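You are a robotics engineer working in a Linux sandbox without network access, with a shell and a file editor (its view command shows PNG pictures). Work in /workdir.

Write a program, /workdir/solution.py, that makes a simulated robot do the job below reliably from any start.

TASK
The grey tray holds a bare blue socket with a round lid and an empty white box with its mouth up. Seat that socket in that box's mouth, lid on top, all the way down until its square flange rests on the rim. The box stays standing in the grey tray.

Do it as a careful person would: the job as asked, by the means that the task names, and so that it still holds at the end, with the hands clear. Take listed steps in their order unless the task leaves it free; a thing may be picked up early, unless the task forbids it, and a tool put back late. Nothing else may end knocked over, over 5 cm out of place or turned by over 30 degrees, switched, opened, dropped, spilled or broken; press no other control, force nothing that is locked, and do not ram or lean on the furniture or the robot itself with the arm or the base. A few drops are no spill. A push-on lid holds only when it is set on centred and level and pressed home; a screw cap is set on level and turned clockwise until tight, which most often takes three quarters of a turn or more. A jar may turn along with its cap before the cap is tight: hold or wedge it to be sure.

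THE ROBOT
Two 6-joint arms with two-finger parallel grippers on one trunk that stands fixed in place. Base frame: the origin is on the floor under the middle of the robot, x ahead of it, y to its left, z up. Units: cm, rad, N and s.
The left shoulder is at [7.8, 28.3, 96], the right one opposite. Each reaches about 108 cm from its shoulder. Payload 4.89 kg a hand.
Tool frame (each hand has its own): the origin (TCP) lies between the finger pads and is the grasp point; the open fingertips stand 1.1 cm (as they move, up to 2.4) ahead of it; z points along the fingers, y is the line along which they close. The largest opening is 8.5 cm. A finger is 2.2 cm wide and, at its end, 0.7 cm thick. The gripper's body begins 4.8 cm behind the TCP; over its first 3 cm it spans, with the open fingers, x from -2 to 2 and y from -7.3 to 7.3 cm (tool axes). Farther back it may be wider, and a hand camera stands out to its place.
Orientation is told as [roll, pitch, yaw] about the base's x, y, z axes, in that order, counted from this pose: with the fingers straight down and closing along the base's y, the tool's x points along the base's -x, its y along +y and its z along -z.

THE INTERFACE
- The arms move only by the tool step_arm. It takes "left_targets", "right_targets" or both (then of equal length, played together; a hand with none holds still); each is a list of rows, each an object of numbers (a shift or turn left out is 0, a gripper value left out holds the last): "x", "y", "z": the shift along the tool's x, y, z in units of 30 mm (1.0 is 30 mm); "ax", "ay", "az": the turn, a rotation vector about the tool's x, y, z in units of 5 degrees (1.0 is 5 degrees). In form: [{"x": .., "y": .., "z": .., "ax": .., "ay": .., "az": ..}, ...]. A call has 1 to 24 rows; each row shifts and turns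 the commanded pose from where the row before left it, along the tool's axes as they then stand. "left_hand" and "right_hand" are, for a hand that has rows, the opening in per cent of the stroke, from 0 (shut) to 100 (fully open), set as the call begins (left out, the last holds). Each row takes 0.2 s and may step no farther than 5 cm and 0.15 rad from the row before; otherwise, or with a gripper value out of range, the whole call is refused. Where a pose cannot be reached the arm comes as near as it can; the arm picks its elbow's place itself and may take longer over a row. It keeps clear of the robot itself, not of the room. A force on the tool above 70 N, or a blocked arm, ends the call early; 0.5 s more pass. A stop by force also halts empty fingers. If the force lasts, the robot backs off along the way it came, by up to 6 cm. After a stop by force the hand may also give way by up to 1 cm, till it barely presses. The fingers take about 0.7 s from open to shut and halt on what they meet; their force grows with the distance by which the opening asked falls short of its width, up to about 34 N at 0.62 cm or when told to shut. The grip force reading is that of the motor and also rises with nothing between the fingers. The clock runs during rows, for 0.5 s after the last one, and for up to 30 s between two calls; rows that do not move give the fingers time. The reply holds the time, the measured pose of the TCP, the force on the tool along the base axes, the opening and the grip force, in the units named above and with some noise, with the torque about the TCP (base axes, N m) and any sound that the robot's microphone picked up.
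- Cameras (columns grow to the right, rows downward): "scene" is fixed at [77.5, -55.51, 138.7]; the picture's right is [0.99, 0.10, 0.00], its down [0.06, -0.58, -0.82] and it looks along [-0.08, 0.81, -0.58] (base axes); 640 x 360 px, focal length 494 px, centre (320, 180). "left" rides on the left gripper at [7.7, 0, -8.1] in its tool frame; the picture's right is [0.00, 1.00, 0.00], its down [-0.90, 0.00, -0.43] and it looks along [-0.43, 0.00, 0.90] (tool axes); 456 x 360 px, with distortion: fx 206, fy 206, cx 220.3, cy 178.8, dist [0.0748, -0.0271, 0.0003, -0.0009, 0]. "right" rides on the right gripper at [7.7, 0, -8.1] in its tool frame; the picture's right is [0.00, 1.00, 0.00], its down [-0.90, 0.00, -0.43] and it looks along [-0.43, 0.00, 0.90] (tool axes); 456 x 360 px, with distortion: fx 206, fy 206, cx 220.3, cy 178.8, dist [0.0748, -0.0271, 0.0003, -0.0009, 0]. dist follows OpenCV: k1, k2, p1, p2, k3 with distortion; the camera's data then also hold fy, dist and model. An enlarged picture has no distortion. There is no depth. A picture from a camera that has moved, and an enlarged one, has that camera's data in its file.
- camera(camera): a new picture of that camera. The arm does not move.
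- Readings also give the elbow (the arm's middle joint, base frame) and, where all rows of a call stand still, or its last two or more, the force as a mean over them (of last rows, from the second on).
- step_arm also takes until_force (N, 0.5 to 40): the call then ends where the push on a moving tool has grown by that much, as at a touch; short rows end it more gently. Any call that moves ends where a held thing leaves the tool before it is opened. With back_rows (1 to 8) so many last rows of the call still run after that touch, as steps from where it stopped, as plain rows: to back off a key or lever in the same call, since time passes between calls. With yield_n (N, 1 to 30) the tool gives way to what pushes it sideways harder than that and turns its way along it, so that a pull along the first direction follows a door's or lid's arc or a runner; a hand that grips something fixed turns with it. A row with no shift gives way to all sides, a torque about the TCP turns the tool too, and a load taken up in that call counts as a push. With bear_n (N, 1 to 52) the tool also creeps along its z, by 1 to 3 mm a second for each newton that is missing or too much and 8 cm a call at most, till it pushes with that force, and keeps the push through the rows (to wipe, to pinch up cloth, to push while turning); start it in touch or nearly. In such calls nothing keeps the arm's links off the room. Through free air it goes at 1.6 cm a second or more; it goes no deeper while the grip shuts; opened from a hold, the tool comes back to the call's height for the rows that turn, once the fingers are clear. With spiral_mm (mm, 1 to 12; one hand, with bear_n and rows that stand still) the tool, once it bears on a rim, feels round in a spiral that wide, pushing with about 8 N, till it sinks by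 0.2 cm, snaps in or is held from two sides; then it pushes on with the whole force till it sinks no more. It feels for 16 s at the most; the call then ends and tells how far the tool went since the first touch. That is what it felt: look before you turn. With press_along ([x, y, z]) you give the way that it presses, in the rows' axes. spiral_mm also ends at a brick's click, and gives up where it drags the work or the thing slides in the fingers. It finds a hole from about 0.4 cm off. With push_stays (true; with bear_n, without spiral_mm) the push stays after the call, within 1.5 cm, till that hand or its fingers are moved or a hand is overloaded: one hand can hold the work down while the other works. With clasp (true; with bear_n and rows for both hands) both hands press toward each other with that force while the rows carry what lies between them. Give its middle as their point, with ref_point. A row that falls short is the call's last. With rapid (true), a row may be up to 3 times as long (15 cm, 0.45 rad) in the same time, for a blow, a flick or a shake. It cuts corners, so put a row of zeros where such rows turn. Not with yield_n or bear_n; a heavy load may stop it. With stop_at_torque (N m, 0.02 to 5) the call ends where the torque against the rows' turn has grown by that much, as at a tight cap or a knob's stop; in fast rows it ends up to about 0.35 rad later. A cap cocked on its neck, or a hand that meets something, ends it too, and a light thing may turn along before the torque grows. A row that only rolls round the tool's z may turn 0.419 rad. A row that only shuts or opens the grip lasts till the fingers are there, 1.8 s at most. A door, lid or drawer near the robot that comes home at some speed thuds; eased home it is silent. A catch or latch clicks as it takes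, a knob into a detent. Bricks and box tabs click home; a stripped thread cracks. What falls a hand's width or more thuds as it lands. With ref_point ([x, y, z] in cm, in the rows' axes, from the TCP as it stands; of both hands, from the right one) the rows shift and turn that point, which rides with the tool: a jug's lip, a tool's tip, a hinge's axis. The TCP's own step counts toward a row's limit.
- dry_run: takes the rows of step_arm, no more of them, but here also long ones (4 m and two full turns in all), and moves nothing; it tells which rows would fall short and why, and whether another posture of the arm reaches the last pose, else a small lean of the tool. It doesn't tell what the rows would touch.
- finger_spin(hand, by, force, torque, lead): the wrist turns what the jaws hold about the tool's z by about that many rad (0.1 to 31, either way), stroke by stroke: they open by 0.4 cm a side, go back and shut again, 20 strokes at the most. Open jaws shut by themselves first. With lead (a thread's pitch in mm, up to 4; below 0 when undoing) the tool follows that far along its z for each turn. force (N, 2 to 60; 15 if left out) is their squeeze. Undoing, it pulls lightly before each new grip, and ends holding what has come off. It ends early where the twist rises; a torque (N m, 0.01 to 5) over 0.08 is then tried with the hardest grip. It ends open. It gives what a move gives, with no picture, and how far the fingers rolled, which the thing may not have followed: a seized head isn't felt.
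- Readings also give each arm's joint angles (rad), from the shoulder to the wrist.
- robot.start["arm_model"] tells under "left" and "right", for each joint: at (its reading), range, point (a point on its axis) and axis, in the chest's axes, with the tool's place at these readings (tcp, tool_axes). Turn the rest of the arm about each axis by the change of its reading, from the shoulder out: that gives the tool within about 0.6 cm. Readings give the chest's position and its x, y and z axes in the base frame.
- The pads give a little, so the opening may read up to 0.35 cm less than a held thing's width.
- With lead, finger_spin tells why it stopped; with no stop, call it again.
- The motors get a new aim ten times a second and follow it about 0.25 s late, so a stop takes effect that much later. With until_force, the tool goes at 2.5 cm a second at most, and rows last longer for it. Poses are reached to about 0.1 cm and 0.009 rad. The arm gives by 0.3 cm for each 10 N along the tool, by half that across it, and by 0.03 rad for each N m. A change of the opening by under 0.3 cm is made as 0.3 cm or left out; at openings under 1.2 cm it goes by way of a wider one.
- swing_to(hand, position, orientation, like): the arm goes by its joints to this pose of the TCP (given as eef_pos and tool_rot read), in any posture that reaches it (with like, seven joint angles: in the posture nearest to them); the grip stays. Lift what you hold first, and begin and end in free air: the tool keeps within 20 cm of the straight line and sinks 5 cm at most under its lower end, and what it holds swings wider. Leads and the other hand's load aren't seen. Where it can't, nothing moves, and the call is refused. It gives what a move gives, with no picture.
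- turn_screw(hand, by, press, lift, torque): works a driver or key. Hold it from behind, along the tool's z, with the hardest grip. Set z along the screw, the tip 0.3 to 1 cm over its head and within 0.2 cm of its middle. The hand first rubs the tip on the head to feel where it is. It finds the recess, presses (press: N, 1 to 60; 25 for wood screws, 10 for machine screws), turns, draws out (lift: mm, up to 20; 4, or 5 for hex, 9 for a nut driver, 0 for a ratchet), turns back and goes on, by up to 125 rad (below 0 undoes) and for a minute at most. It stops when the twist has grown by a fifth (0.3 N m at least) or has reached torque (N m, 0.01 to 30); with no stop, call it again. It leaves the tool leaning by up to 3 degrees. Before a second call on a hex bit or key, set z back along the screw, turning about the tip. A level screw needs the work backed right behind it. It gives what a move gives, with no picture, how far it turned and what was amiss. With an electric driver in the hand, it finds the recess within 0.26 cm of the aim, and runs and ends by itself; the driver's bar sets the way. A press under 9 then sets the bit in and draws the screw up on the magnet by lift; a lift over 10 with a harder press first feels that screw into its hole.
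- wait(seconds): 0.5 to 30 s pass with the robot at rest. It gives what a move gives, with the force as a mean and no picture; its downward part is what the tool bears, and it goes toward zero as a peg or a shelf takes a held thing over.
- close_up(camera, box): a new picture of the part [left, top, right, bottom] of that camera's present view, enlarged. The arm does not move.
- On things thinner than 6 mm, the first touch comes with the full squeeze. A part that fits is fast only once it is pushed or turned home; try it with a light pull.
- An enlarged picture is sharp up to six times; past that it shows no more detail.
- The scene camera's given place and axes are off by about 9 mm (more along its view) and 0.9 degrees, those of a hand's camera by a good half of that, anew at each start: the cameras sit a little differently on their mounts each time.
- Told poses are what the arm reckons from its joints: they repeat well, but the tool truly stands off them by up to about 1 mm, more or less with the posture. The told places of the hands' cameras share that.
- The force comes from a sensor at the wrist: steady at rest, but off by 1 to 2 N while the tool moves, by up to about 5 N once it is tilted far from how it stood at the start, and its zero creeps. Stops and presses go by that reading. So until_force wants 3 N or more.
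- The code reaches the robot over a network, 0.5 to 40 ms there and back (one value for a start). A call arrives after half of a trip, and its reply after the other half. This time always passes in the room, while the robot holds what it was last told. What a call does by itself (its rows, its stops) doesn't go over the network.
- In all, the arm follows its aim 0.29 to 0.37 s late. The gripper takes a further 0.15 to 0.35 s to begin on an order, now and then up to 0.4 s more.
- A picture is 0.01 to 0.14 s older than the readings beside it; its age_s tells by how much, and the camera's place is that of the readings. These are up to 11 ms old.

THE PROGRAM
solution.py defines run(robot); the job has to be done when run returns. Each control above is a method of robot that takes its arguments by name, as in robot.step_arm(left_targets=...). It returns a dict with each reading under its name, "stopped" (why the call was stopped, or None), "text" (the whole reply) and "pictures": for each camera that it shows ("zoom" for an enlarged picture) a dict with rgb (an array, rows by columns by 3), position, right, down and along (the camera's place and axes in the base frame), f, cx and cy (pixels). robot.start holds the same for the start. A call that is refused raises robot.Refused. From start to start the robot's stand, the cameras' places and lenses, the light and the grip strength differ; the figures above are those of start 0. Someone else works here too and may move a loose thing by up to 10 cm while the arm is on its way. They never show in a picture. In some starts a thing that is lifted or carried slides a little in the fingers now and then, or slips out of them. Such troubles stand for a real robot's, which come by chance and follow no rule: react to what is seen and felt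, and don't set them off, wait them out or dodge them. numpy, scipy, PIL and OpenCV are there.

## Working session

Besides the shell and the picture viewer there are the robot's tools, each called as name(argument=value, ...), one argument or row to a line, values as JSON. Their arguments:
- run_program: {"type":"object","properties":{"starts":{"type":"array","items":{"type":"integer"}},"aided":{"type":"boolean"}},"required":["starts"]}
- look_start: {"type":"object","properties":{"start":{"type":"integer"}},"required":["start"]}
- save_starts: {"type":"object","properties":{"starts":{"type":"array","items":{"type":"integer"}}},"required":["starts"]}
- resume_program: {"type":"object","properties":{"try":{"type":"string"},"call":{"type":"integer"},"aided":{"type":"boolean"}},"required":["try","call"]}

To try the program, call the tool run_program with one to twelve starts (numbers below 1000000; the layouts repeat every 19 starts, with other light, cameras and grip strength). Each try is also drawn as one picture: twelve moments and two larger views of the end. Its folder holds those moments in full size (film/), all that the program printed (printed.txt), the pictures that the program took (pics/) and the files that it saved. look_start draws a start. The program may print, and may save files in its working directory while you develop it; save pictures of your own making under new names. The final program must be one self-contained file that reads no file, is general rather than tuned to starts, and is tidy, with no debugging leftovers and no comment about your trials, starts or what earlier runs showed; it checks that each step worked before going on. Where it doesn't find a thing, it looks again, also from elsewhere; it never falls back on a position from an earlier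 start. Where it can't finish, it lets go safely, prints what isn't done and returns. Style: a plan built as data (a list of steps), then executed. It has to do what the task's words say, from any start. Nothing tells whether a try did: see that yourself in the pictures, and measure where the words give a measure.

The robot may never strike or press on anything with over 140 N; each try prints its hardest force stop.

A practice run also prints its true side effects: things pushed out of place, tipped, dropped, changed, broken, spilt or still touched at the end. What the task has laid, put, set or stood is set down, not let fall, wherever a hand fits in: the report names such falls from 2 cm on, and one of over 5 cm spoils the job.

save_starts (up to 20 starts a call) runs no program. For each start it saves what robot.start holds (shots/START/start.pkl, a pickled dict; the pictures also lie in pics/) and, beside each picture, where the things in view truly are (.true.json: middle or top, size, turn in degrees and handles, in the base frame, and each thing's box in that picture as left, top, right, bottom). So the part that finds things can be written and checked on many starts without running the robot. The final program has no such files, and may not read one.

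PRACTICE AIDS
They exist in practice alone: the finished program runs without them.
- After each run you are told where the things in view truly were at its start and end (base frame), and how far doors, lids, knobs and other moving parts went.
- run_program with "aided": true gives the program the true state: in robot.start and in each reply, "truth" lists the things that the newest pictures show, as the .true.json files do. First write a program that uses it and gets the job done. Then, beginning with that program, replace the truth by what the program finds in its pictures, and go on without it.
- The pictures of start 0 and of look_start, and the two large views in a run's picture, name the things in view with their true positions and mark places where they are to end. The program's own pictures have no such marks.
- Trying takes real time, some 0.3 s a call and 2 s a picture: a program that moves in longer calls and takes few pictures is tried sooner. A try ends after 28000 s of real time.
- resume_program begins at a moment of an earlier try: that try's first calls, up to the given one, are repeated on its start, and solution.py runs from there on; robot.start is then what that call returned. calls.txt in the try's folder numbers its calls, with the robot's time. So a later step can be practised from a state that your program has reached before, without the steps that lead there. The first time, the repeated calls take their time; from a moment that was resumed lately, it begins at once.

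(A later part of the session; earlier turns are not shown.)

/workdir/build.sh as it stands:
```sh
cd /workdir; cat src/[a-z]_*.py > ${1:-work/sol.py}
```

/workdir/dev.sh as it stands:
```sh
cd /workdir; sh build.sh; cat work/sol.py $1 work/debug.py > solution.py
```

```bash
cd /workdir && cat src/h_job.py; cat work/debug.py; cat work/sumr.py
```

```text
# ---------------------------------------------------------------------------- the job

# Places of the TCP from which to look at a point: so far before it, to its left and above it.
FIRST_VIEWPOINTS = [(-14, 0, 17), (-20, 0, 24), (-14, -12, 20), (-14, 12, 20)]
VIEWPOINTS = [(-10, 0, 12)] + FIRST_VIEWPOINTS
FREE_HEIGHT = 14


def looking(heading, tilt):
    """The tool's axes with the fingers leaning forward and the camera on top."""
    return turn(heading * UP) @ turn(-tilt * LEFT) @ FINGERS_DOWN @ QUARTER_TURNS[2]


class Job:
    """What is known of the socket and the box, and the steps that act on it."""

    def __init__(self, robot):
        self.robot = robot
        self.arms = [Arm(robot, side) for side in ("right", "left")]
        self.arm = None
        self.spot = None
        self.socket = None
        self.box = None
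        self.transfer = None
        self.grip = None

    @property
    def floor(self):
        return self.spot[2] - BODY_DEPTH if self.box is None else self.box[2, 3] - BOX_HEIGHT

    def is_seated(self):
        return self.box is not None and self.socket is not None and any(
            close(self.socket, seat, 0.25, deg(4)) for seat in seats(self.box))

    # Getting about and looking

    def use(self, arm):
        if self.arm not in (None, arm):
            self.arm.swing(self.arm.parked)
        self.arm = arm

    def view_from(self, point, offset):
        """Bring a hand's camera to a viewpoint and take a wide picture there."""
        headings = deg(range(-60, 61, 10))
        poses = np.array([frame(looking(heading, deg(48)), point + turn(heading * UP) @ offset)
                          for heading in headings])
        costs = np.array([arm.strain(poses, self.floor) + np.abs(headings)
                          + 5 * (self.arm not in (None, arm))
                          + level_distance(point, arm.shoulder) / 10 for arm in self.arms])
        if np.isinf(costs).all():
            return None
        arm, pose = np.unravel_index(costs.argmin(), costs.shape)
        self.use(self.arms[arm])
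        self.arm.swing(poses[pose])
        self.ready_camera()
        return self.arm.look()

    def ready_camera(self):
        if self.arm.width < STROKE - 0.1:
            self.arm.set_opening(STROKE)
        if self.arm.mount is None:
            self.arm.calibrate()

    def views(self, point):
        """Wide views of a point from one place after another."""
        for offset in FIRST_VIEWPOINTS if self.socket is None else VIEWPOINTS:
            view = self.view_from(point, offset)
            if view:
                yield view

    def measure_box(self, guess, screens=()):
        view = self.arm.look_at(guess[:3, 3], 4, screens)
        box = view and fit_box(view, guess)
        if box is not None:
            self.box = box
        return box is not None

    def spot_box(self, view, screens=()):
        """Find an empty box in the tray in a wide view, and measure it."""
        middle = np.r_[self.spot[:2], self.floor + BOX_HEIGHT]
        return any(self.measure_box(guess, screens) for guess in box_guesses(view, middle)
                   if in_tray(view, guess[:3, 3] - BOX_HEIGHT * UP))

    def measure_hold(self):
        """Make sure that the socket is still in the hand, and see just how it sits there."""
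        expected = self.arm.pose @ inv(self.grip.tool)
        self.spot = np.r_[expected[:2, 3], self.floor + BODY_DEPTH]
        if self.arm.width < self.grip.width - 1:
            raise Setback("the socket has left the fingers")
        view = self.arm.look_at(expected[:3, 3], 4)
        socket = view and track_socket(view, expected)
        if socket is None or not close(socket, expected, 1.5, deg(35)):
            raise Setback("the socket is not seen as it was gripped")
        self.socket = socket
        self.grip = self.grip._replace(tool=inv(socket) @ self.arm.pose)

    def carry_over(self, target):
        way = carrying_way(self.socket, target, self.grip, self.box)
        if not self.arm.can_follow([self.arm.pose, *way], self.floor):
            raise Setback("the arm cannot bring the socket there as it is now held")
        self.arm.move(*way)
        self.measure_hold()

    def put_back(self):
        """Set a held socket down where it was taken from."""
        grip, source = self.transfer.grip, self.transfer.source
        if not close(self.arm.pose, source @ grip.tool, 0.5, deg(5)):
            self.arm.move(*carrying_way(self.arm.pose @ inv(grip.tool), source, grip, self.box))
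            self.arm.touch(shifted(source @ grip.tool, -0.5 * UP))

    def clear_hand(self):
        """Let go safely of what is held and bring the hand up into free air."""
        arm = self.arm
        if arm is None:
            return
        if arm.shut:
            arm.rest(1)
            if arm.width > 0.2:
                self.put_back()
                arm.set_opening(max(self.transfer.opening, arm.width + 0.5))
        if arm.pose[2, 3] < self.floor + FREE_HEIGHT - 3:
            back = backed_off(arm.pose)
            arm.move(back, shifted(back, max(0, self.floor + FREE_HEIGHT - back[2, 3]) * UP))
        if arm.shut:
            arm.set_opening(STROKE)

    # The steps

    def find_tray(self):
        """Find about where the socket is: a blue thing on the tray's grey."""
        self.clear_hand()

        def views():
            yield View(self.robot.camera(camera="scene")["pictures"]["scene"])
            for arm in self.arms:
                self.use(arm)
                arm.swing(frame(looking(deg(25) * np.sign(arm.shoulder[1]) * -1, deg(60)), arm.parked[:3, 3]))
                self.ready_camera()
                yield arm.look()
                yield View(self.robot.camera(camera="scene")["pictures"]["scene"])

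        for view in views():
            for spot in blue_spots(view):
                if in_tray(view, spot - (BODY_DEPTH + 1) * UP):
                    self.spot, self.socket = spot, None
                    return
        raise Setback("no camera shows a blue socket in a grey tray")

    def is_ours(self, view, socket):
        """Whether a socket is the bare one: in the tray, in our box, or fallen beside them."""
        foot = np.r_[socket[:2, 3], place(socket, SOCKET_CORNERS)[:, 2].min()]
        if self.box is None:
            return in_tray(view, foot)
        return foot[2] < self.floor + 1 or level_distance(foot, self.box[:3, 3]) < 15

    def find_socket(self):
        self.clear_hand()
        for view in self.views(self.spot):
            spots = blue_spots(view, None if self.box is None else self.floor + BODY_DEPTH + 0.5)
            for spot in sorted(spots, key=lambda spot: level_distance(spot, self.spot))[:2]:
                near = self.arm.look_at(spot, 5.5)
                socket = near and identify_socket(near, spot)
                if socket is not None and self.is_ours(view, socket):
                    self.socket, self.spot, self.wide = socket, socket[:3, 3], view
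                    return
        raise Setback("the socket is not in sight")

    def find_box(self):
        if self.spot_box(self.wide):
            return
        if self.box is not None and level_distance(self.spot, self.box[:3, 3]) < 4:
            return  # The socket lies in or on the box and hides its mouth.
        if not any(self.spot_box(view) for view in self.views(self.spot)):
            raise Setback("no empty box is seen in the tray")

    def choose_transfer(self):
        planner = Planner(self.arms, self.arm, self.box)
        self.transfer = planner.to_seat(self.socket)
        if self.transfer is None:
            middle = np.r_[(self.spot + self.box[:3, 3])[:2] / 2, self.floor]
            view = self.view_from(middle, (-22, 0, 28))
            self.transfer = view and planner.to_rest(self.socket, bare_ground(view, middle))
        if self.transfer is None:
            raise Setback("neither hand can take the socket as it lies")

    def reach(self):
        arm, grip, opening, source = self.transfer[:4]
        self.use(arm)
        waiting = backed_off(source @ grip.tool)
        arm.swing(shifted(waiting, (self.floor + FREE_HEIGHT - waiting[2, 3]) * UP))
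        self.ready_camera()
        arm.set_opening(opening)
        arm.move(waiting)
        view = arm.look_at(source[:3, 3], 4)
        socket = view and track_socket(view, source)
        if socket is None or not close(socket, source, 0.6, deg(6)):
            raise Setback("the socket is no longer where it was")
        self.socket = socket
        self.transfer = self.transfer._replace(source=socket)
        arm.move(backed_off(socket @ grip.tool))
        arm.move(socket @ grip.tool, stride=0.5, until_force=2 * TOUCH_FORCE)

    def take(self):
        self.grip = self.transfer.grip
        self.arm.set_opening(0)
        if abs(self.arm.width - self.grip.width) > 0.35:
            raise Setback(f"the fingers shut to {self.arm.width:.1f} cm, not {self.grip.width:.1f}")

    def lift(self):
        self.measure_hold()
        self.carry_over(self.socket)

    def recheck_box(self):
        """Measure the box again just before it is hidden under the socket."""
        if not self.transfer.is_seat:
            return
        for aside in (None, (-8, 0, 0), (-3, -9, 0), (-3, 9, 0)):
            if aside:
                self.carry_over(shifted(self.transfer.target, aside))
            screens = [(part, self.socket) for part in (*BLUE_PARTS, BODY)]
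            if self.measure_box(self.box, screens) or self.spot_box(self.arm.look(screens), screens):
                seat = min(seats(self.box), key=lambda seat: norm(difference(seat, self.transfer.target)[3:]))
                self.transfer = self.transfer._replace(target=seat)
                return
        raise Setback("the box is not in sight")

    def carry(self):
        target = self.transfer.target
        for _ in range(4):
            self.carry_over(target)
            if close(self.socket, at_height(target, self.grip, self.box[2, 3] + 0.5), 0.15, deg(2)):
                return
        raise Setback("the socket does not stay lined up")

    def lower(self):
        """Lower the socket by feel till it rests, and set it right if it rests awry."""
        target, is_seat = self.transfer.target, self.transfer.is_seat
        for _ in range(4):
            touched = any(self.arm.touch(shifted(target, -depth * UP) @ self.grip.tool)
                          for depth in (0.2, 0.45, 0.7))
            self.measure_hold()
            if not touched:
                raise Setback("nothing bears the socket where it should rest")
            if close(self.socket, target, *((0.15, deg(2)) if is_seat else (1, deg(12)))):
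                return
            self.arm.move(shifted(self.arm.pose, 0.5 * UP))
            if self.socket[2, 3] > target[2, 3] + 1:
                raise Setback("the socket meets something on its way down")
            self.arm.move(shifted(target, 0.5 * UP) @ self.grip.tool, stride=0.5)
        raise Setback("the socket does not come to rest squarely")

    def let_go(self):
        if self.arm.shut:
            self.arm.set_opening(self.grip.width + 1)
        self.clear_hand()

    def check_seat(self):
        self.find_socket()
        if not self.is_seated():
            raise Setback("the socket is not seated yet")

    def withdraw(self):
        self.arm.swing(self.arm.parked)


# ---------------------------------------------------------------------------- the plan

Step = namedtuple("Step", "goal action on_setback unless", defaults=[None])

PLAN = [
    Step("find the tray", Job.find_tray, "find the tray"),
    Step("find the socket", Job.find_socket, "find the tray"),
    Step("find the box", Job.find_box, "find the socket", Job.is_seated),
    Step("choose a grip", Job.choose_transfer, "find the socket", Job.is_seated),
    Step("reach for the socket", Job.reach, "find the socket", Job.is_seated),
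    Step("grip the socket", Job.take, "find the socket", Job.is_seated),
    Step("lift the socket", Job.lift, "find the socket", Job.is_seated),
    Step("check the box", Job.recheck_box, "find the socket", Job.is_seated),
    Step("carry the socket", Job.carry, "find the socket", Job.is_seated),
    Step("lower the socket", Job.lower, "lift the socket", Job.is_seated),
    Step("let go", Job.let_go, "find the socket"),
    Step("check the seat", Job.check_seat, "find the box"),
    Step("withdraw the hand", Job.withdraw, "withdraw the hand"),
]
MOST_SETBACKS = 14


def run(robot):
    job = Job(robot)
    goals = [step.goal for step in PLAN]
    index = setbacks = 0
    while index < len(PLAN) and setbacks <= MOST_SETBACKS:
        step = PLAN[index]
        try:
            if not (step.unless and step.unless(job)):
                step.action(job)
            index += 1
        except (Setback, robot.Refused) as trouble:
            print(f"{step.goal}: {trouble}")
            setbacks += 1
            index = goals.index(step.on_setback)
    if index == len(PLAN):
        print("The socket is seated in the box.")
        return
    try:
        job.clear_hand()
    except (Setback, robot.Refused) as trouble:
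        print(f"clear the hand: {trouble}")
    print(f"Not done: {', '.join(goals[index:])}.")


# ======== development wrapper
import pickle, builtins, time, traceback
np.set_printoptions(precision=2, suppress=True, linewidth=200)
_T = open('trace.txt', 'w')
def _tr(*a): builtins.print(*a, file=_T, flush=True)
def print(*a): builtins.print(*a); _tr('!!', *a)
def _p(T):
    if T is None: return None
    return '%s yaw %.1f tilt %.1f' % (T[:3, 3], np.degrees(np.arctan2(T[1, 0], T[0, 0])), np.degrees(np.arccos(np.clip(T[2, 2], -1, 1))))
class _Proxy:
    def __init__(s, robot): s._r = robot; s.start = robot.start; s.Refused = robot.Refused; s.log = []
    def __getattr__(s, name):
        def call(**kw):
            try: r = getattr(s._r, name)(**kw)
            except s.Refused as e:
                _tr('   refused', name, e); s.log.append((name, kw, str(e))); raise
            s.log.append((name, kw, r))
            if 'time_s' in r:
                h = kw.get('hand') or ('left' if 'left_targets' in kw else 'right')
                _tr('   %d' % len(s.log), name, h, len(kw.get(h + '_targets', [])), {k: v for k, v in kw.items() if k in (h + '_hand', 'until_force')}, 't', r['time_s'], r[h + '_eef_pos'], 'w', r[h + '_grip_width'], 'F', r[h + '_wrist_force'], r['stopped'] or '')
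            else:
                t = [t for t in r.get('truth') or [] if t['name'] == 'lidded socket' and t['centre'][0] < 115 and t['centre'][1] < 25]
                _tr('   %d' % len(s.log), name, kw, [(x['centre'], x['yaw'] + 90, x['tilt']) for x in t] or '')
            return r
        return call
def _wrap(step):
    def action(job):
        t = time.process_time()
        try: step.action(job)
        finally:
            _tr('== %s (%.1fs)' % (step.goal, time.process_time() - t), 'S', _p(job.socket), 'B', _p(job.box))
            if step.goal == 'choose a grip' and job.transfer:
                tr = job.transfer; _tr('   transfer', tr.arm.side, tr.grip.width, tr.opening, 'cost %.1f' % tr.grip.cost, 'to', _p(tr.target), [np.array(tr.arm.posture(S @ tr.grip.tool)) for S in (tr.source, tr.target)], 'z', (tr.source @ tr.grip.tool)[:3, 2], (tr.target @ tr.grip.tool)[:3, 2])
    return step._replace(action=action)
PLAN = [_wrap(s) for s in PLAN]
_fit = Patch.fit
_best = best_fit
def best_fit(fits):
    def spy():
        for pose, q in fits:
            _tr('      fit %.2f' % q, _p(pose)); yield pose, q
    return _best(spy())
_fo = fit_outline
def fit_outline(view, image, outline, *a):
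    pose, share = _fo(view, image, outline, *a)
    if outline is not socket_outline: _tr('      outline %.2f' % share, _p(pose))
    return pose, share
_run = run
def run(robot):
    p = _Proxy(robot)
    try: _run(p)
    except Exception: _tr(traceback.format_exc()); raise
    finally: pickle.dump((robot.start, p.log), open('log.pkl', 'wb'))
import sys,glob,re
for d in sorted(sum([glob.glob('runs/%s_start*'%p) for p in sys.argv[1:]],[]),key=lambda s:(s[:8],int(s.split('start')[1]))):
    t=open(d+'/trace.txt').read()
    fits=[float(x) for x in re.findall(r'fit (\d\.\d\d)',t)]
    tr=re.findall(r'== choose a grip.*?S (\[.*?\] yaw \S+ tilt \S+).*?\n   transfer (\w+ \S+ \S+ cost \S+)',t)
    print(d[5:],'low fits',[f for f in fits if f<0.88],'touches',len(re.findall("until_force': 4",t)),' | '.join('%s %s'%x for x in tr[1:]), tr[0][1] if tr else '')
```

```bash
cd /workdir && sh dev.sh && ls runs | tail -5 && cat work/t_plan.py && cat work/drop.py
```

```text
010_start31
010_start32
010_start33
010_start34
010_start35
import sys,pickle,time; sys.path.insert(0,'work')
from sol import *
np.set_printoptions(precision=2,suppress=True,linewidth=200)
class R: pass
r=R(); r.start=pickle.load(open('shots/0/start.pkl','rb'))
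arms=[Arm(r,s) for s in ('right','left')]
def descr(t):
    if t is None: return None
    out=[t.arm.side,'w',t.grip.width,t.opening,'cost %.1f'%t.grip.cost]
    for S in (t.source,t.target):
        T=S@t.grip.tool; z=T[:3,2]
        out.append('[hd %.0f tilt %.0f camup %.1f | spare %.1f roll %.2f h %.1f]'%(np.degrees(np.arctan2(z[1],z[0])),np.degrees(np.arccos(-z[2])),T[2,0],*t.arm.posture(T)))
    return ' '.join(map(str,out))
if __name__=='__main__':
    for a in arms: print(a.posture(a.pose),a.joints,a.span,a.offset)
    t=time.time(); print(len(all_grips()),time.time()-t)
    for S,B in (((93,-1.6),(93,10.4)),((98,-11.6),(98,.4)),((98,-6.6),(98,5.4)),((98,-0.4),(98,5.4)),((98,-0.0),(98,5.4)),((91.8,5),(98,5.4))):
      for yaw in (0,11,-11):
        t=time.time(); P=Planner(arms,arms[0],frame(origin=(*B,82.5))); tr=P.to_seat(frame(turn(deg(yaw)*UP),(*S,80.7)))
        print(S,yaw,descr(tr),'%.2f'%(time.time()-t))
import builtins
LOG=open('trace.txt','w')
def print(*a): builtins.print(*a,file=LOG,flush=True)
def run(robot):
    D=np.radians
    rng=np.random.default_rng(int(robot.start['left_eef_pos'][0]*100))
    a=Arm(robot,'right'); log=[]
    def truth(r): return {t['name']:t for t in r['truth'][::-1]}
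    def look(tag):
        r=robot.camera(camera='right'); T=truth(r); log.append((tag,r))
        s=T.get('lidded socket'); b=T.get('socket box mouth'); l=T.get('socket lid')
        print('#',tag,'t',a.r['time_s'],'S',s and (s['centre'],s['yaw'],s['tilt'],s['foot_top_z']),'lid',l and (l['now'],l['centre'],l['axis']))
        return s,b
    def zoom(P,half=3.8):
        pic=[r for t,r in log if t!='zoom'][-1]['pictures']['right']
        c=project(pic,P)[0]; d=(P-pic['position'])@pic['along']; h=pic['f']*half/d
        try: log.append(('zoom',robot.close_up(camera='right',box=[int(max(0,c[0]-h*1.25)),int(max(0,c[1]-h)),int(min(456,c[0]+h*1.25)),int(min(360,c[1]+h))])))
        except robot.Refused: pass
    def frame(s):
        h=D(s['yaw']+90); return np.array(s['centre'])-0.1*np.array([np.cos(h),np.sin(h),0]),h
    T=truth(robot.start); s=T['lidded socket']; b=T['socket box mouth']
    th=D(48)
    a.move([68,-12,100],tool(0,D(30),False))
    spin(a,-2.6)
    S,h=frame(s); home=S+[-2,1,0]
    try:
      for attempt in range(6):
        for k in range(4):
            a.move(S+[-8,0,10],tool(0,th))
            s,b2=look('pre'); b=b2 or b; S,h=frame(s); zoom(S)
            if s['tilt']>10:
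                builtins.print('TOPPLED',attempt)
                for off,hd,t in (([-6,0,4],0,48),([-6,5,5],-25,48),([-8,-5,6],0,48),([-12,0,4],0,30)):
                    a.move(S+off,tool(D(hd),D(t))); look('side'); zoom(S)
                return
            h=np.clip(h,D(-25),D(5))
            R=tool(h,th)
            G=np.array([S[0],S[1],81.12])-R@np.array([-1.1,0,2.21])
            a.move(G+[0,0,2.5],R,opening=64)
            s,_=look('hover')
            if np.linalg.norm(frame(s)[0]-S)>0.2: continue
            a.move(G,R,step=1.5)
            break
        a.step([{}],opening=0)
        a.move(G+[0,0,4.7],R,step=1.5)
        tilt=[0,8,15,22,30,40][attempt]; ang=rng.uniform(-1,1)*np.pi
        Q=Rot.from_rotvec(D(tilt)*np.array([np.cos(ang)*0.6,np.sin(ang),0])).as_matrix()
        a.move(home+[0,0,4.7]+Q@(G-S),Q@tool(0,th))
        look('held %d'%tilt)
        r=a.step([{}]+[{}]*5,opening=80); print(r['text'][-200:])
        a.move(a.p+[-2,0,5],a.R); S=home
    finally:
      pickle.dump(log,open('log.pkl','wb'))
      a.move(a.p+[-5,0,8],a.R); a.move([55,-20,100],tool(0,D(0)));robot.camera(camera='right')
```

run_program(
  starts=[20,36,37,38,39,40,41,42,43,44,45,46],
)

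```text
start 20: the program ran to its end; ended at 43 s after 34 calls; force stops 0; side effects: none; picture: runs/011_start20/film.png
truly, at the start (base frame, cm): lidded socket middle [98.1, -11.6, 80.1], turned -90.0 degrees; socket box mouth top [98.0, 0.4, 80.1], turned -90.0 degrees; cable gland middle [91.1, 2.2, 79.2], turned 125.0 degrees
truly, at the end (base frame, cm): lidded socket middle [98.1, 0.3, 81.9], turned -90.0 degrees; socket box mouth top [98.0, 0.4, 80.1], turned -90.0 degrees; cable gland middle [91.1, 2.2, 79.2], turned 125.0 degrees; socket lid middle [97.9, 0.3, 83.6], turned to -0.0 degrees (shut 0.0, open 115.0)
truly, parts that move: socket lid turns from 0 (shut) to 115 (open) degrees: -0 at the start, -0 to -0 on the way, -0 at the end; gasket carton front flap turns from -90 (shut) to 8 (open) degrees: 8 at the start, 8 to 8 on the way, 8 at the end; gasket carton right flap turns from -90 (shut) to 0 (open) degrees: 0 at the start, 0 to 0 on the way, 0 at the end; socket lid turns from 0 (shut) to 115 (open) degrees: -0 at the start, -0 to -0 on the way, -0 at the end; socket lid turns from 0 (shut) to 115 (open) degrees: -0 at the start, -0 to -0 on the way, -0 at the end; socket lid turns from 0 (shut) to 115 (open) degrees: -0 at the start, -0 to -0 on the way, -0 at the end; socket lid turns from 0 (shut) to 115 (open) degrees: -0 at the start, -0 to -0 on the way, -0 at the end; socket lid turns from 0 (shut) to 115 (open) degrees: -0 at the start, -0 to -0 on the way, -0 at the end
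The socket is seated in the box.

start 36: the program ran to its end; ended at 42 s after 33 calls; force stops 0; side effects: none; picture: runs/011_start36/film.png
truly, at the start (base frame, cm): lidded socket middle [98.1, -6.6, 80.1], turned -90.0 degrees; socket box mouth top [98.0, 5.4, 80.1], turned -90.0 degrees
truly, at the end (base frame, cm): lidded socket middle [98.1, 5.3, 81.9], turned -90.0 degrees; socket box mouth top [98.0, 5.4, 80.1], turned -90.0 degrees
truly, parts that move: socket lid turns from 0 (shut) to 115 (open) degrees: -0 at the start, -0 to -0 on the way, -0 at the end; gasket carton front flap turns from -90 (shut) to 8 (open) degrees: 8 at the start, 8 to 8 on the way, 8 at the end; gasket carton right flap turns from -90 (shut) to 0 (open) degrees: 0 at the start, 0 to 0 on the way, 0 at the end; socket lid turns from 0 (shut) to 115 (open) degrees: -0 at the start, -0 to -0 on the way, -0 at the end; socket lid turns from 0 (shut) to 115 (open) degrees: -0 at the start, -0 to -0 on the way, -0 at the end; socket lid turns from 0 (shut) to 115 (open) degrees: -0 at the start, -0 to -0 on the way, -0 at the end; socket lid turns from 0 (shut) to 115 (open) degrees: -0 at the start, -0 to -0 on the way, -0 at the end; socket lid turns from 0 (shut) to 115 (open) degrees: -0 at the start, -0 to -0 on the way, -0 at the end
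The socket is seated in the box.

start 37: the program ran to its end; ended at 41 s after 32 calls; force stops 0; side effects: none; picture: runs/011_start37/film.png
truly, at the start (base frame, cm): lidded socket middle [98.1, -6.6, 80.1], turned -90.0 degrees; socket box mouth top [98.0, 5.4, 80.1], turned -90.0 degrees; cable gland middle [91.1, 7.2, 79.2], turned 125.0 degrees
truly, at the end (base frame, cm): lidded socket middle [98.1, 5.4, 81.9], turned -90.0 degrees; socket box mouth top [98.0, 5.4, 80.1], turned -90.0 degrees; cable gland middle [91.1, 7.2, 79.2], turned 125.0 degrees; socket lid middle [97.9, 5.4, 83.6], turned to -0.0 degrees (shut 0.0, open 115.0)
truly, parts that move: socket lid turns from 0 (shut) to 115 (open) degrees: -0 at the start, -0 to -0 on the way, -0 at the end; gasket carton front flap turns from -90 (shut) to 8 (open) degrees: 8 at the start, 8 to 8 on the way, 8 at the end; gasket carton right flap turns from -90 (shut) to 0 (open) degrees: 0 at the start, 0 to 0 on the way, 0 at the end; socket lid turns from 0 (shut) to 115 (open) degrees: -0 at the start, -0 to -0 on the way, -0 at the end; socket lid turns from 0 (shut) to 115 (open) degrees: -0 at the start, -0 to -0 on the way, -0 at the end; socket lid turns from 0 (shut) to 115 (open) degrees: -0 at the start, -0 to -0 on the way, -0 at the end; socket lid turns from 0 (shut) to 115 (open) degrees: -0 at the start, -0 to -0 on the way, -0 at the end; socket lid turns from 0 (shut) to 115 (open) degrees: -0 at the start, -0 to -0 on the way, -0 at the end
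The socket is seated in the box.

start 38: the program ran to its end; ended at 34 s after 41 calls; force stops 0; side effects: none; picture: runs/011_start38/film.png
truly, at the start (base frame, cm): lidded socket middle [93.1, -1.6, 80.1], turned -90.0 degrees; socket box mouth top [93.0, 10.4, 80.1], turned -90.0 degrees; cable gland middle [86.1, 12.2, 79.2], turned 125.0 degrees; socket box middle [93.0, 10.4, 80.4], turned -90.0 degrees; grey parts tray middle [90.0, 4.4, 78.7], turned -90.0 degrees; cross-head screwdriver middle [102.0, 28.4, 79.2], turned -96.0 degrees; socket lid middle [92.9, -1.6, 81.8], turned to -0.0 degrees (shut 0.0, open 115.0)
truly, at the end (base frame, cm): lidded socket middle [93.1, 10.4, 81.9], turned -90.0 degrees; socket box mouth top [93.0, 10.4, 80.1], turned -90.0 degrees; socket lid middle [92.9, 10.4, 83.6], turned to -0.0 degrees (shut 0.0, open 115.0); socket box middle [93.0, 10.4, 80.4], turned -90.0 degrees; cable gland middle [86.1, 12.2, 79.2], turned 125.0 degrees; screw middle [86.5, 5.6, 78.5], turned 158.0 degrees; grey parts tray middle [90.0, 4.4, 78.7], turned -90.0 degrees; cross-head screwdriver middle [102.0, 28.4, 79.2], turned -96.0 degrees; gasket carton front flap middle [112.8, 22.3, 85.8], turned to 8.0 degrees (shut -90.0, open 8.0); gasket carton right flap middle [116.5, 15.1, 85.5], turned to 0.0 degrees (shut -90.0, open 0.0); gasket carton middle [117.5, 21.6, 80.7], turned -98.0 degrees; gasket middle [117.2, 21.3, 78.5], turned -70.0 degrees; gasket middle [119.3, 19.7, 80.4], turned -98.0 degrees; gasket middle [118.1, 22.1, 78.7], turned -29.0 degrees; socket box carton front flap middle [119.9, 25.7, 90.8], turned to 58.5 degrees (shut -90.0, open 58.0); gasket carton left flap middle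 [118.3, 27.6, 85.4], turned to -15.0 degrees (shut -90.0, open 0.0)
truly, parts that move: socket lid turns from 0 (shut) to 115 (open) degrees: -0 at the start, -0 to -0 on the way, -0 at the end; gasket carton front flap turns from -90 (shut) to 8 (open) degrees: 8 at the start, 8 to 8 on the way, 8 at the end; gasket carton right flap turns from -90 (shut) to 0 (open) degrees: 0 at the start, 0 to 0 on the way, 0 at the end; socket lid turns from 0 (shut) to 115 (open) degrees: -0 at the start, -0 to -0 on the way, -0 at the end; socket lid turns from 0 (shut) to 115 (open) degrees: -0 at the start, -0 to -0 on the way, -0 at the end; socket lid turns from 0 (shut) to 115 (open) degrees: -0 at the start, -0 to -0 on the way, -0 at the end; socket lid turns from 0 (shut) to 115 (open) degrees: -0 at the start, -0 to -0 on the way, -0 at the end; gasket carton left flap turns from -90 (shut) to 0 (open) degrees: -15 at the start, -15 to -15 on the way, -15 at the end
check the seat: it found no way there; nothing moved
check the seat: it found no way there; nothing moved
check the seat: it found no way there; nothing moved
check the seat: it found no way there; nothing moved
check the seat: it found no way there; nothing moved
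check the seat: it found no way there; nothing moved
check the seat: it found no way there; nothing moved
check the seat: it found no way there; nothing moved
check the seat: it found no way there; nothing moved
check the seat: it found no way there; nothing moved
check the seat: it found no way there; nothing moved
check the seat: it found no way there; nothing moved
check the seat: it found no way there; nothing moved
check the seat: it found no way there; nothing moved
check the seat: it found no way there; nothing moved
Not done: find the box, choose a grip, reach for the socket, grip the socket, lift the socket, check the box, carry the socket, lower the socket, let go, check the seat, withdraw the hand.

start 39: the program ran to its end; ended at 41 s after 32 calls; force stops 0; side effects: none; picture: runs/011_start39/film.png
truly, at the start (base frame, cm): lidded socket middle [98.1, -11.6, 80.1], turned -90.0 degrees; socket box mouth top [98.0, 0.4, 80.1], turned -90.0 degrees
truly, at the end (base frame, cm): lidded socket middle [98.1, 0.4, 81.9], turned -90.0 degrees; socket box mouth top [98.0, 0.4, 80.1], turned -90.0 degrees
truly, parts that move: socket lid turns from 0 (shut) to 115 (open) degrees: -0 at the start, -0 to -0 on the way, -0 at the end; gasket carton front flap turns from -90 (shut) to 8 (open) degrees: 8 at the start, 8 to 8 on the way, 8 at the end; gasket carton right flap turns from -90 (shut) to 0 (open) degrees: 0 at the start, 0 to 0 on the way, 0 at the end; socket lid turns from 0 (shut) to 115 (open) degrees: -0 at the start, -0 to -0 on the way, -0 at the end; socket lid turns from 0 (shut) to 115 (open) degrees: -0 at the start, -0 to -0 on the way, -0 at the end; socket lid turns from 0 (shut) to 115 (open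) degrees: -0 at the start, -0 to -0 on the way, -0 at the end; socket lid turns from 0 (shut) to 115 (open) degrees: -0 at the start, -0 to -0 on the way, -0 at the end; socket lid turns from 0 (shut) to 115 (open) degrees: -0 at the start, -0 to -0 on the way, -0 at the end
The socket is seated in the box.

start 40: the program ran to its end; ended at 43 s after 33 calls; force stops 0; side effects: none; picture: runs/011_start40/film.png
truly, at the start (base frame, cm): lidded socket middle [98.1, -6.6, 80.1], turned -90.0 degrees; socket box mouth top [98.0, 5.4, 80.1], turned -90.0 degrees; cable gland middle [91.1, 7.2, 79.2], turned 125.0 degrees
truly, at the end (base frame, cm): lidded socket middle [98.1, 5.4, 81.9], turned -90.0 degrees; socket box mouth top [98.0, 5.4, 80.1], turned -90.0 degrees; cable gland middle [91.1, 7.2, 79.2], turned 125.0 degrees
truly, parts that move: socket lid turns from 0 (shut) to 115 (open) degrees: -0 at the start, -0 to -0 on the way, -0 at the end; gasket carton right flap turns from -90 (shut) to 0 (open) degrees: 0 at the start, 0 to 0 on the way, 0 at the end; gasket carton front flap turns from -90 (shut) to 8 (open) degrees: 8 at the start, 8 to 8 on the way, 8 at the end; socket lid turns from 0 (shut) to 115 (open) degrees: -0 at the start, -0 to -0 on the way, -0 at the end; socket lid turns from 0 (shut) to 115 (open) degrees: -0 at the start, -0 to -0 on the way, -0 at the end; socket lid turns from 0 (shut) to 115 (open) degrees: -0 at the start, -0 to -0 on the way, -0 at the end; socket lid turns from 0 (shut) to 115 (open) degrees: -0 at the start, -0 to -0 on the way, -0 at the end; socket lid turns from 0 (shut) to 115 (open) degrees: -0 at the start, -0 to -0 on the way, -0 at the end
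The socket is seated in the box.

start 41: the program ran to its end; ended at 86 s after 75 calls; force stops 0; side effects: none; picture: runs/011_start41/film.png
truly, at the start (base frame, cm): lidded socket middle [93.1, -1.6, 80.1], turned -90.0 degrees; socket box mouth top [93.0, 10.4, 80.1], turned -90.0 degrees; cable gland middle [86.1, 12.2, 79.2], turned 125.0 degrees; socket box middle [93.0, 10.4, 80.4], turned -90.0 degrees
truly, at the end (base frame, cm): lidded socket middle [93.1, 10.6, 81.9], turned -90.0 degrees; socket box mouth top [93.0, 10.6, 80.1], turned -90.0 degrees; socket lid middle [92.9, 10.6, 83.6], turned to -0.0 degrees (shut 0.0, open 115.0); socket box middle [93.0, 10.6, 80.4], turned -90.0 degrees; cable gland middle [86.1, 12.2, 79.2], turned 125.0 degrees; screw middle [86.5, 5.6, 78.5], turned 158.0 degrees; grey parts tray middle [90.0, 4.4, 78.7], turned -90.0 degrees; cross-head screwdriver middle [102.0, 28.4, 79.2], turned -96.0 degrees; gasket carton front flap middle [112.8, 22.3, 85.8], turned to 8.0 degrees (shut -90.0, open 8.0); gasket carton right flap middle [116.5, 15.1, 85.5], turned to 0.0 degrees (shut -90.0, open 0.0); gasket carton middle [117.5, 21.6, 80.7], turned -98.0 degrees; gasket middle [119.3, 19.7, 80.4], turned -98.0 degrees; socket box carton front flap middle [119.9, 25.7, 90.8], turned to 58.5 degrees (shut -90.0, open 58.0); gasket carton left flap middle [118.3, 27.6, 85.4], turned to -15.0 degrees (shut -90.0, open 0.0); gasket carton back flap middle [121.7, 21.0, 85.8], turned to -1.6 degrees (shut -90.0, open 0.0); gland carton right flap middle [118.2, 31.0, 85.5], turned to -3.0 degrees (shut -90.0, open 0.0)
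truly, parts that move: socket lid turns from 0 (shut) to 115 (open) degrees: -0 at the start, -0 to -0 on the way, -0 at the end; gasket carton front flap turns from -90 (shut) to 8 (open) degrees: 8 at the start, 8 to 8 on the way, 8 at the end; gasket carton right flap turns from -90 (shut) to 0 (open) degrees: 0 at the start, 0 to 0 on the way, 0 at the end; socket lid turns from 0 (shut) to 115 (open) degrees: -0 at the start, -0 to -0 on the way, -0 at the end; socket lid turns from 0 (shut) to 115 (open) degrees: -0 at the start, -0 to -0 on the way, -0 at the end; socket lid turns from 0 (shut) to 115 (open) degrees: -0 at the start, -0 to -0 on the way, -0 at the end; socket lid turns from 0 (shut) to 115 (open) degrees: -0 at the start, -0 to -0 on the way, -0 at the end; socket lid turns from 0 (shut) to 115 (open) degrees: -0 at the start, -0 to -0 on the way, -0 at the end
reach for the socket: the socket is no longer where it was
lift the socket: the right hand did not get through (stopped in row 5 (right hand): the held thing left the tool; the commanded pose is now the measured one)
check the seat: it found no way there; nothing moved
check the seat: it found no way there; nothing moved
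check the seat: it found no way there; nothing moved
check the seat: it found no way there; nothing moved
check the seat: it found no way there; nothing moved
check the seat: it found no way there; nothing moved
check the seat: it found no way there; nothing moved
check the seat: it found no way there; nothing moved
check the seat: it found no way there; nothing moved
check the seat: it found no way there; nothing moved
check the seat: it found no way there; nothing moved
check the seat: it found no way there; nothing moved
check the seat: it found no way there; nothing moved
Not done: find the box, choose a grip, reach for the socket, grip the socket, lift the socket, check the box, carry the socket, lower the socket, let go, check the seat, withdraw the hand.

start 42: the program ran to its end; ended at 56 s after 49 calls; force stops 0; side effects: none; picture: runs/011_start42/film.png
truly, at the start (base frame, cm): lidded socket middle [98.1, -11.6, 80.1], turned -90.0 degrees; socket box mouth top [98.0, 0.4, 80.1], turned -90.0 degrees
truly, at the end (base frame, cm): lidded socket middle [98.1, 0.4, 81.9], turned -90.0 degrees; socket box mouth top [98.0, 0.4, 80.1], turned -90.0 degrees
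truly, parts that move: socket lid turns from 0 (shut) to 115 (open) degrees: -0 at the start, -0 to -0 on the way, -0 at the end; gasket carton front flap turns from -90 (shut) to 8 (open) degrees: 8 at the start, 8 to 8 on the way, 8 at the end; gasket carton right flap turns from -90 (shut) to 0 (open) degrees: 0 at the start, 0 to 0 on the way, 0 at the end; socket lid turns from 0 (shut) to 115 (open) degrees: -0 at the start, -0 to -0 on the way, -0 at the end; socket lid turns from 0 (shut) to 115 (open) degrees: -0 at the start, -0 to -0 on the way, -0 at the end; socket lid turns from 0 (shut) to 115 (open) degrees: -0 at the start, -0 to -0 on the way, -0 at the end; socket lid turns from 0 (shut) to 115 (open) degrees: -0 at the start, -0 to -0 on the way, -0 at the end; gasket carton back flap turns from -90 (shut) to 0 (open) degrees: -1.6 at the start, -1.6 to -1.6 on the way, -1.6 at the end
reach for the socket: the socket is no longer where it was
The socket is seated in the box.

start 43: the program ran to its end; ended at 40 s after 32 calls; force stops 0; side effects: none; picture: runs/011_start43/film.png
truly, at the start (base frame, cm): lidded socket middle [98.1, -6.6, 80.1], turned -90.0 degrees; socket box mouth top [98.0, 5.4, 80.1], turned -90.0 degrees
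truly, at the end (base frame, cm): lidded socket middle [98.1, 5.4, 81.9], turned -90.0 degrees; socket box mouth top [98.0, 5.4, 80.1], turned -90.0 degrees
truly, parts that move: socket lid turns from 0 (shut) to 115 (open) degrees: -0 at the start, -0 to -0 on the way, -0 at the end; gasket carton front flap turns from -90 (shut) to 8 (open) degrees: 8 at the start, 8 to 8 on the way, 8 at the end; gasket carton right flap turns from -90 (shut) to 0 (open) degrees: 0 at the start, 0 to 0 on the way, 0 at the end; socket lid turns from 0 (shut) to 115 (open) degrees: -0 at the start, -0 to -0 on the way, -0 at the end; socket lid turns from 0 (shut) to 115 (open) degrees: -0 at the start, -0 to -0 on the way, -0 at the end; socket lid turns from 0 (shut) to 115 (open) degrees: -0 at the start, -0 to -0 on the way, -0 at the end; socket lid turns from 0 (shut) to 115 (open) degrees: -0 at the start, -0 to -0 on the way, -0 at the end; socket lid turns from 0 (shut) to 115 (open) degrees: -0 at the start, -0 to -0 on the way, -0 at the end
The socket is seated in the box.

start 44: the program ran to its end; ended at 40 s after 32 calls; force stops 0; side effects: none; picture: runs/011_start44/film.png
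truly, at the start (base frame, cm): lidded socket middle [98.1, -11.6, 80.1], turned -90.0 degrees; socket box mouth top [98.0, 0.4, 80.1], turned -90.0 degrees
truly, at the end (base frame, cm): lidded socket middle [98.1, 0.4, 81.9], turned -90.0 degrees; socket box mouth top [98.0, 0.4, 80.1], turned -90.0 degrees
truly, parts that move: socket lid turns from 0 (shut) to 115 (open) degrees: -0 at the start, -0 to -0 on the way, -0 at the end; gasket carton front flap turns from -90 (shut) to 8 (open) degrees: 8 at the start, 8 to 8 on the way, 8 at the end; gasket carton right flap turns from -90 (shut) to 0 (open) degrees: 0 at the start, 0 to 0 on the way, 0 at the end; socket lid turns from 0 (shut) to 115 (open) degrees: -0 at the start, -0 to -0 on the way, -0 at the end; socket lid turns from 0 (shut) to 115 (open) degrees: -0 at the start, -0 to -0 on the way, -0 at the end; socket lid turns from 0 (shut) to 115 (open) degrees: -0 at the start, -0 to -0 on the way, -0 at the end; socket lid turns from 0 (shut) to 115 (open) degrees: -0 at the start, -0 to -0 on the way, -0 at the end; socket lid turns from 0 (shut) to 115 (open) degrees: -0 at the start, -0 to -0 on the way, -0 at the end
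The socket is seated in the box.

start 45: the program ran to its end; ended at 41 s after 32 calls; force stops 0; side effects: none; picture: runs/011_start45/film.png
truly, at the start (base frame, cm): lidded socket middle [98.1, -6.6, 80.1], turned -90.0 degrees; socket box mouth top [98.0, 5.4, 80.1], turned -90.0 degrees; cable gland middle [91.1, 7.2, 79.2], turned 125.0 degrees
truly, at the end (base frame, cm): lidded socket middle [98.1, 5.4, 81.9], turned -90.0 degrees; socket box mouth top [98.0, 5.4, 80.1], turned -90.0 degrees; cable gland middle [91.1, 7.2, 79.2], turned 125.0 degrees
truly, parts that move: socket lid turns from 0 (shut) to 115 (open) degrees: -0 at the start, -0 to -0 on the way, -0 at the end; gasket carton front flap turns from -90 (shut) to 8 (open) degrees: 8 at the start, 8 to 8 on the way, 8 at the end; gasket carton right flap turns from -90 (shut) to 0 (open) degrees: 0 at the start, 0 to 0 on the way, 0 at the end; socket lid turns from 0 (shut) to 115 (open) degrees: -0 at the start, -0 to -0 on the way, -0 at the end; socket lid turns from 0 (shut) to 115 (open) degrees: -0 at the start, -0 to -0 on the way, -0 at the end; socket lid turns from 0 (shut) to 115 (open) degrees: -0 at the start, -0 to -0 on the way, -0 at the end; socket lid turns from 0 (shut) to 115 (open) degrees: -0 at the start, -0 to -0 on the way, -0 at the end; socket box carton front flap turns from -90 (shut) to 58 (open) degrees: 58.5 at the start, 58.5 to 58.5 on the way, 58.5 at the end
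The socket is seated in the box.

start 46: the program ran to its end; ended at 43 s after 33 calls; force stops 0; side effects: none; picture: runs/011_start46/film.png
truly, at the start (base frame, cm): lidded socket middle [98.1, -6.6, 80.1], turned -90.0 degrees; socket box mouth top [98.0, 5.4, 80.1], turned -90.0 degrees; cable gland middle [91.1, 7.2, 79.2], turned 125.0 degrees
truly, at the end (base frame, cm): lidded socket middle [98.0, 5.4, 81.9], turned -90.0 degrees; socket box mouth top [98.0, 5.4, 80.1], turned -90.0 degrees; cable gland middle [91.1, 7.2, 79.2], turned 125.0 degrees
truly, parts that move: socket lid turns from 0 (shut) to 115 (open) degrees: -0 at the start, -0 to -0 on the way, -0 at the end; gasket carton front flap turns from -90 (shut) to 8 (open) degrees: 8 at the start, 8 to 8 on the way, 8 at the end; gasket carton right flap turns from -90 (shut) to 0 (open) degrees: 0 at the start, 0 to 0 on the way, 0 at the end; socket lid turns from 0 (shut) to 115 (open) degrees: -0 at the start, -0 to -0 on the way, -0 at the end; socket lid turns from 0 (shut) to 115 (open) degrees: -0 at the start, -0 to -0 on the way, -0 at the end; socket lid turns from 0 (shut) to 115 (open) degrees: -0 at the start, -0 to -0 on the way, -0 at the end; socket lid turns from 0 (shut) to 115 (open) degrees: -0 at the start, -0 to -0 on the way, -0 at the end; socket lid turns from 0 (shut) to 115 (open) degrees: -0 at the start, -0 to -0 on the way, -0 at the end
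The socket is seated in the box.
```

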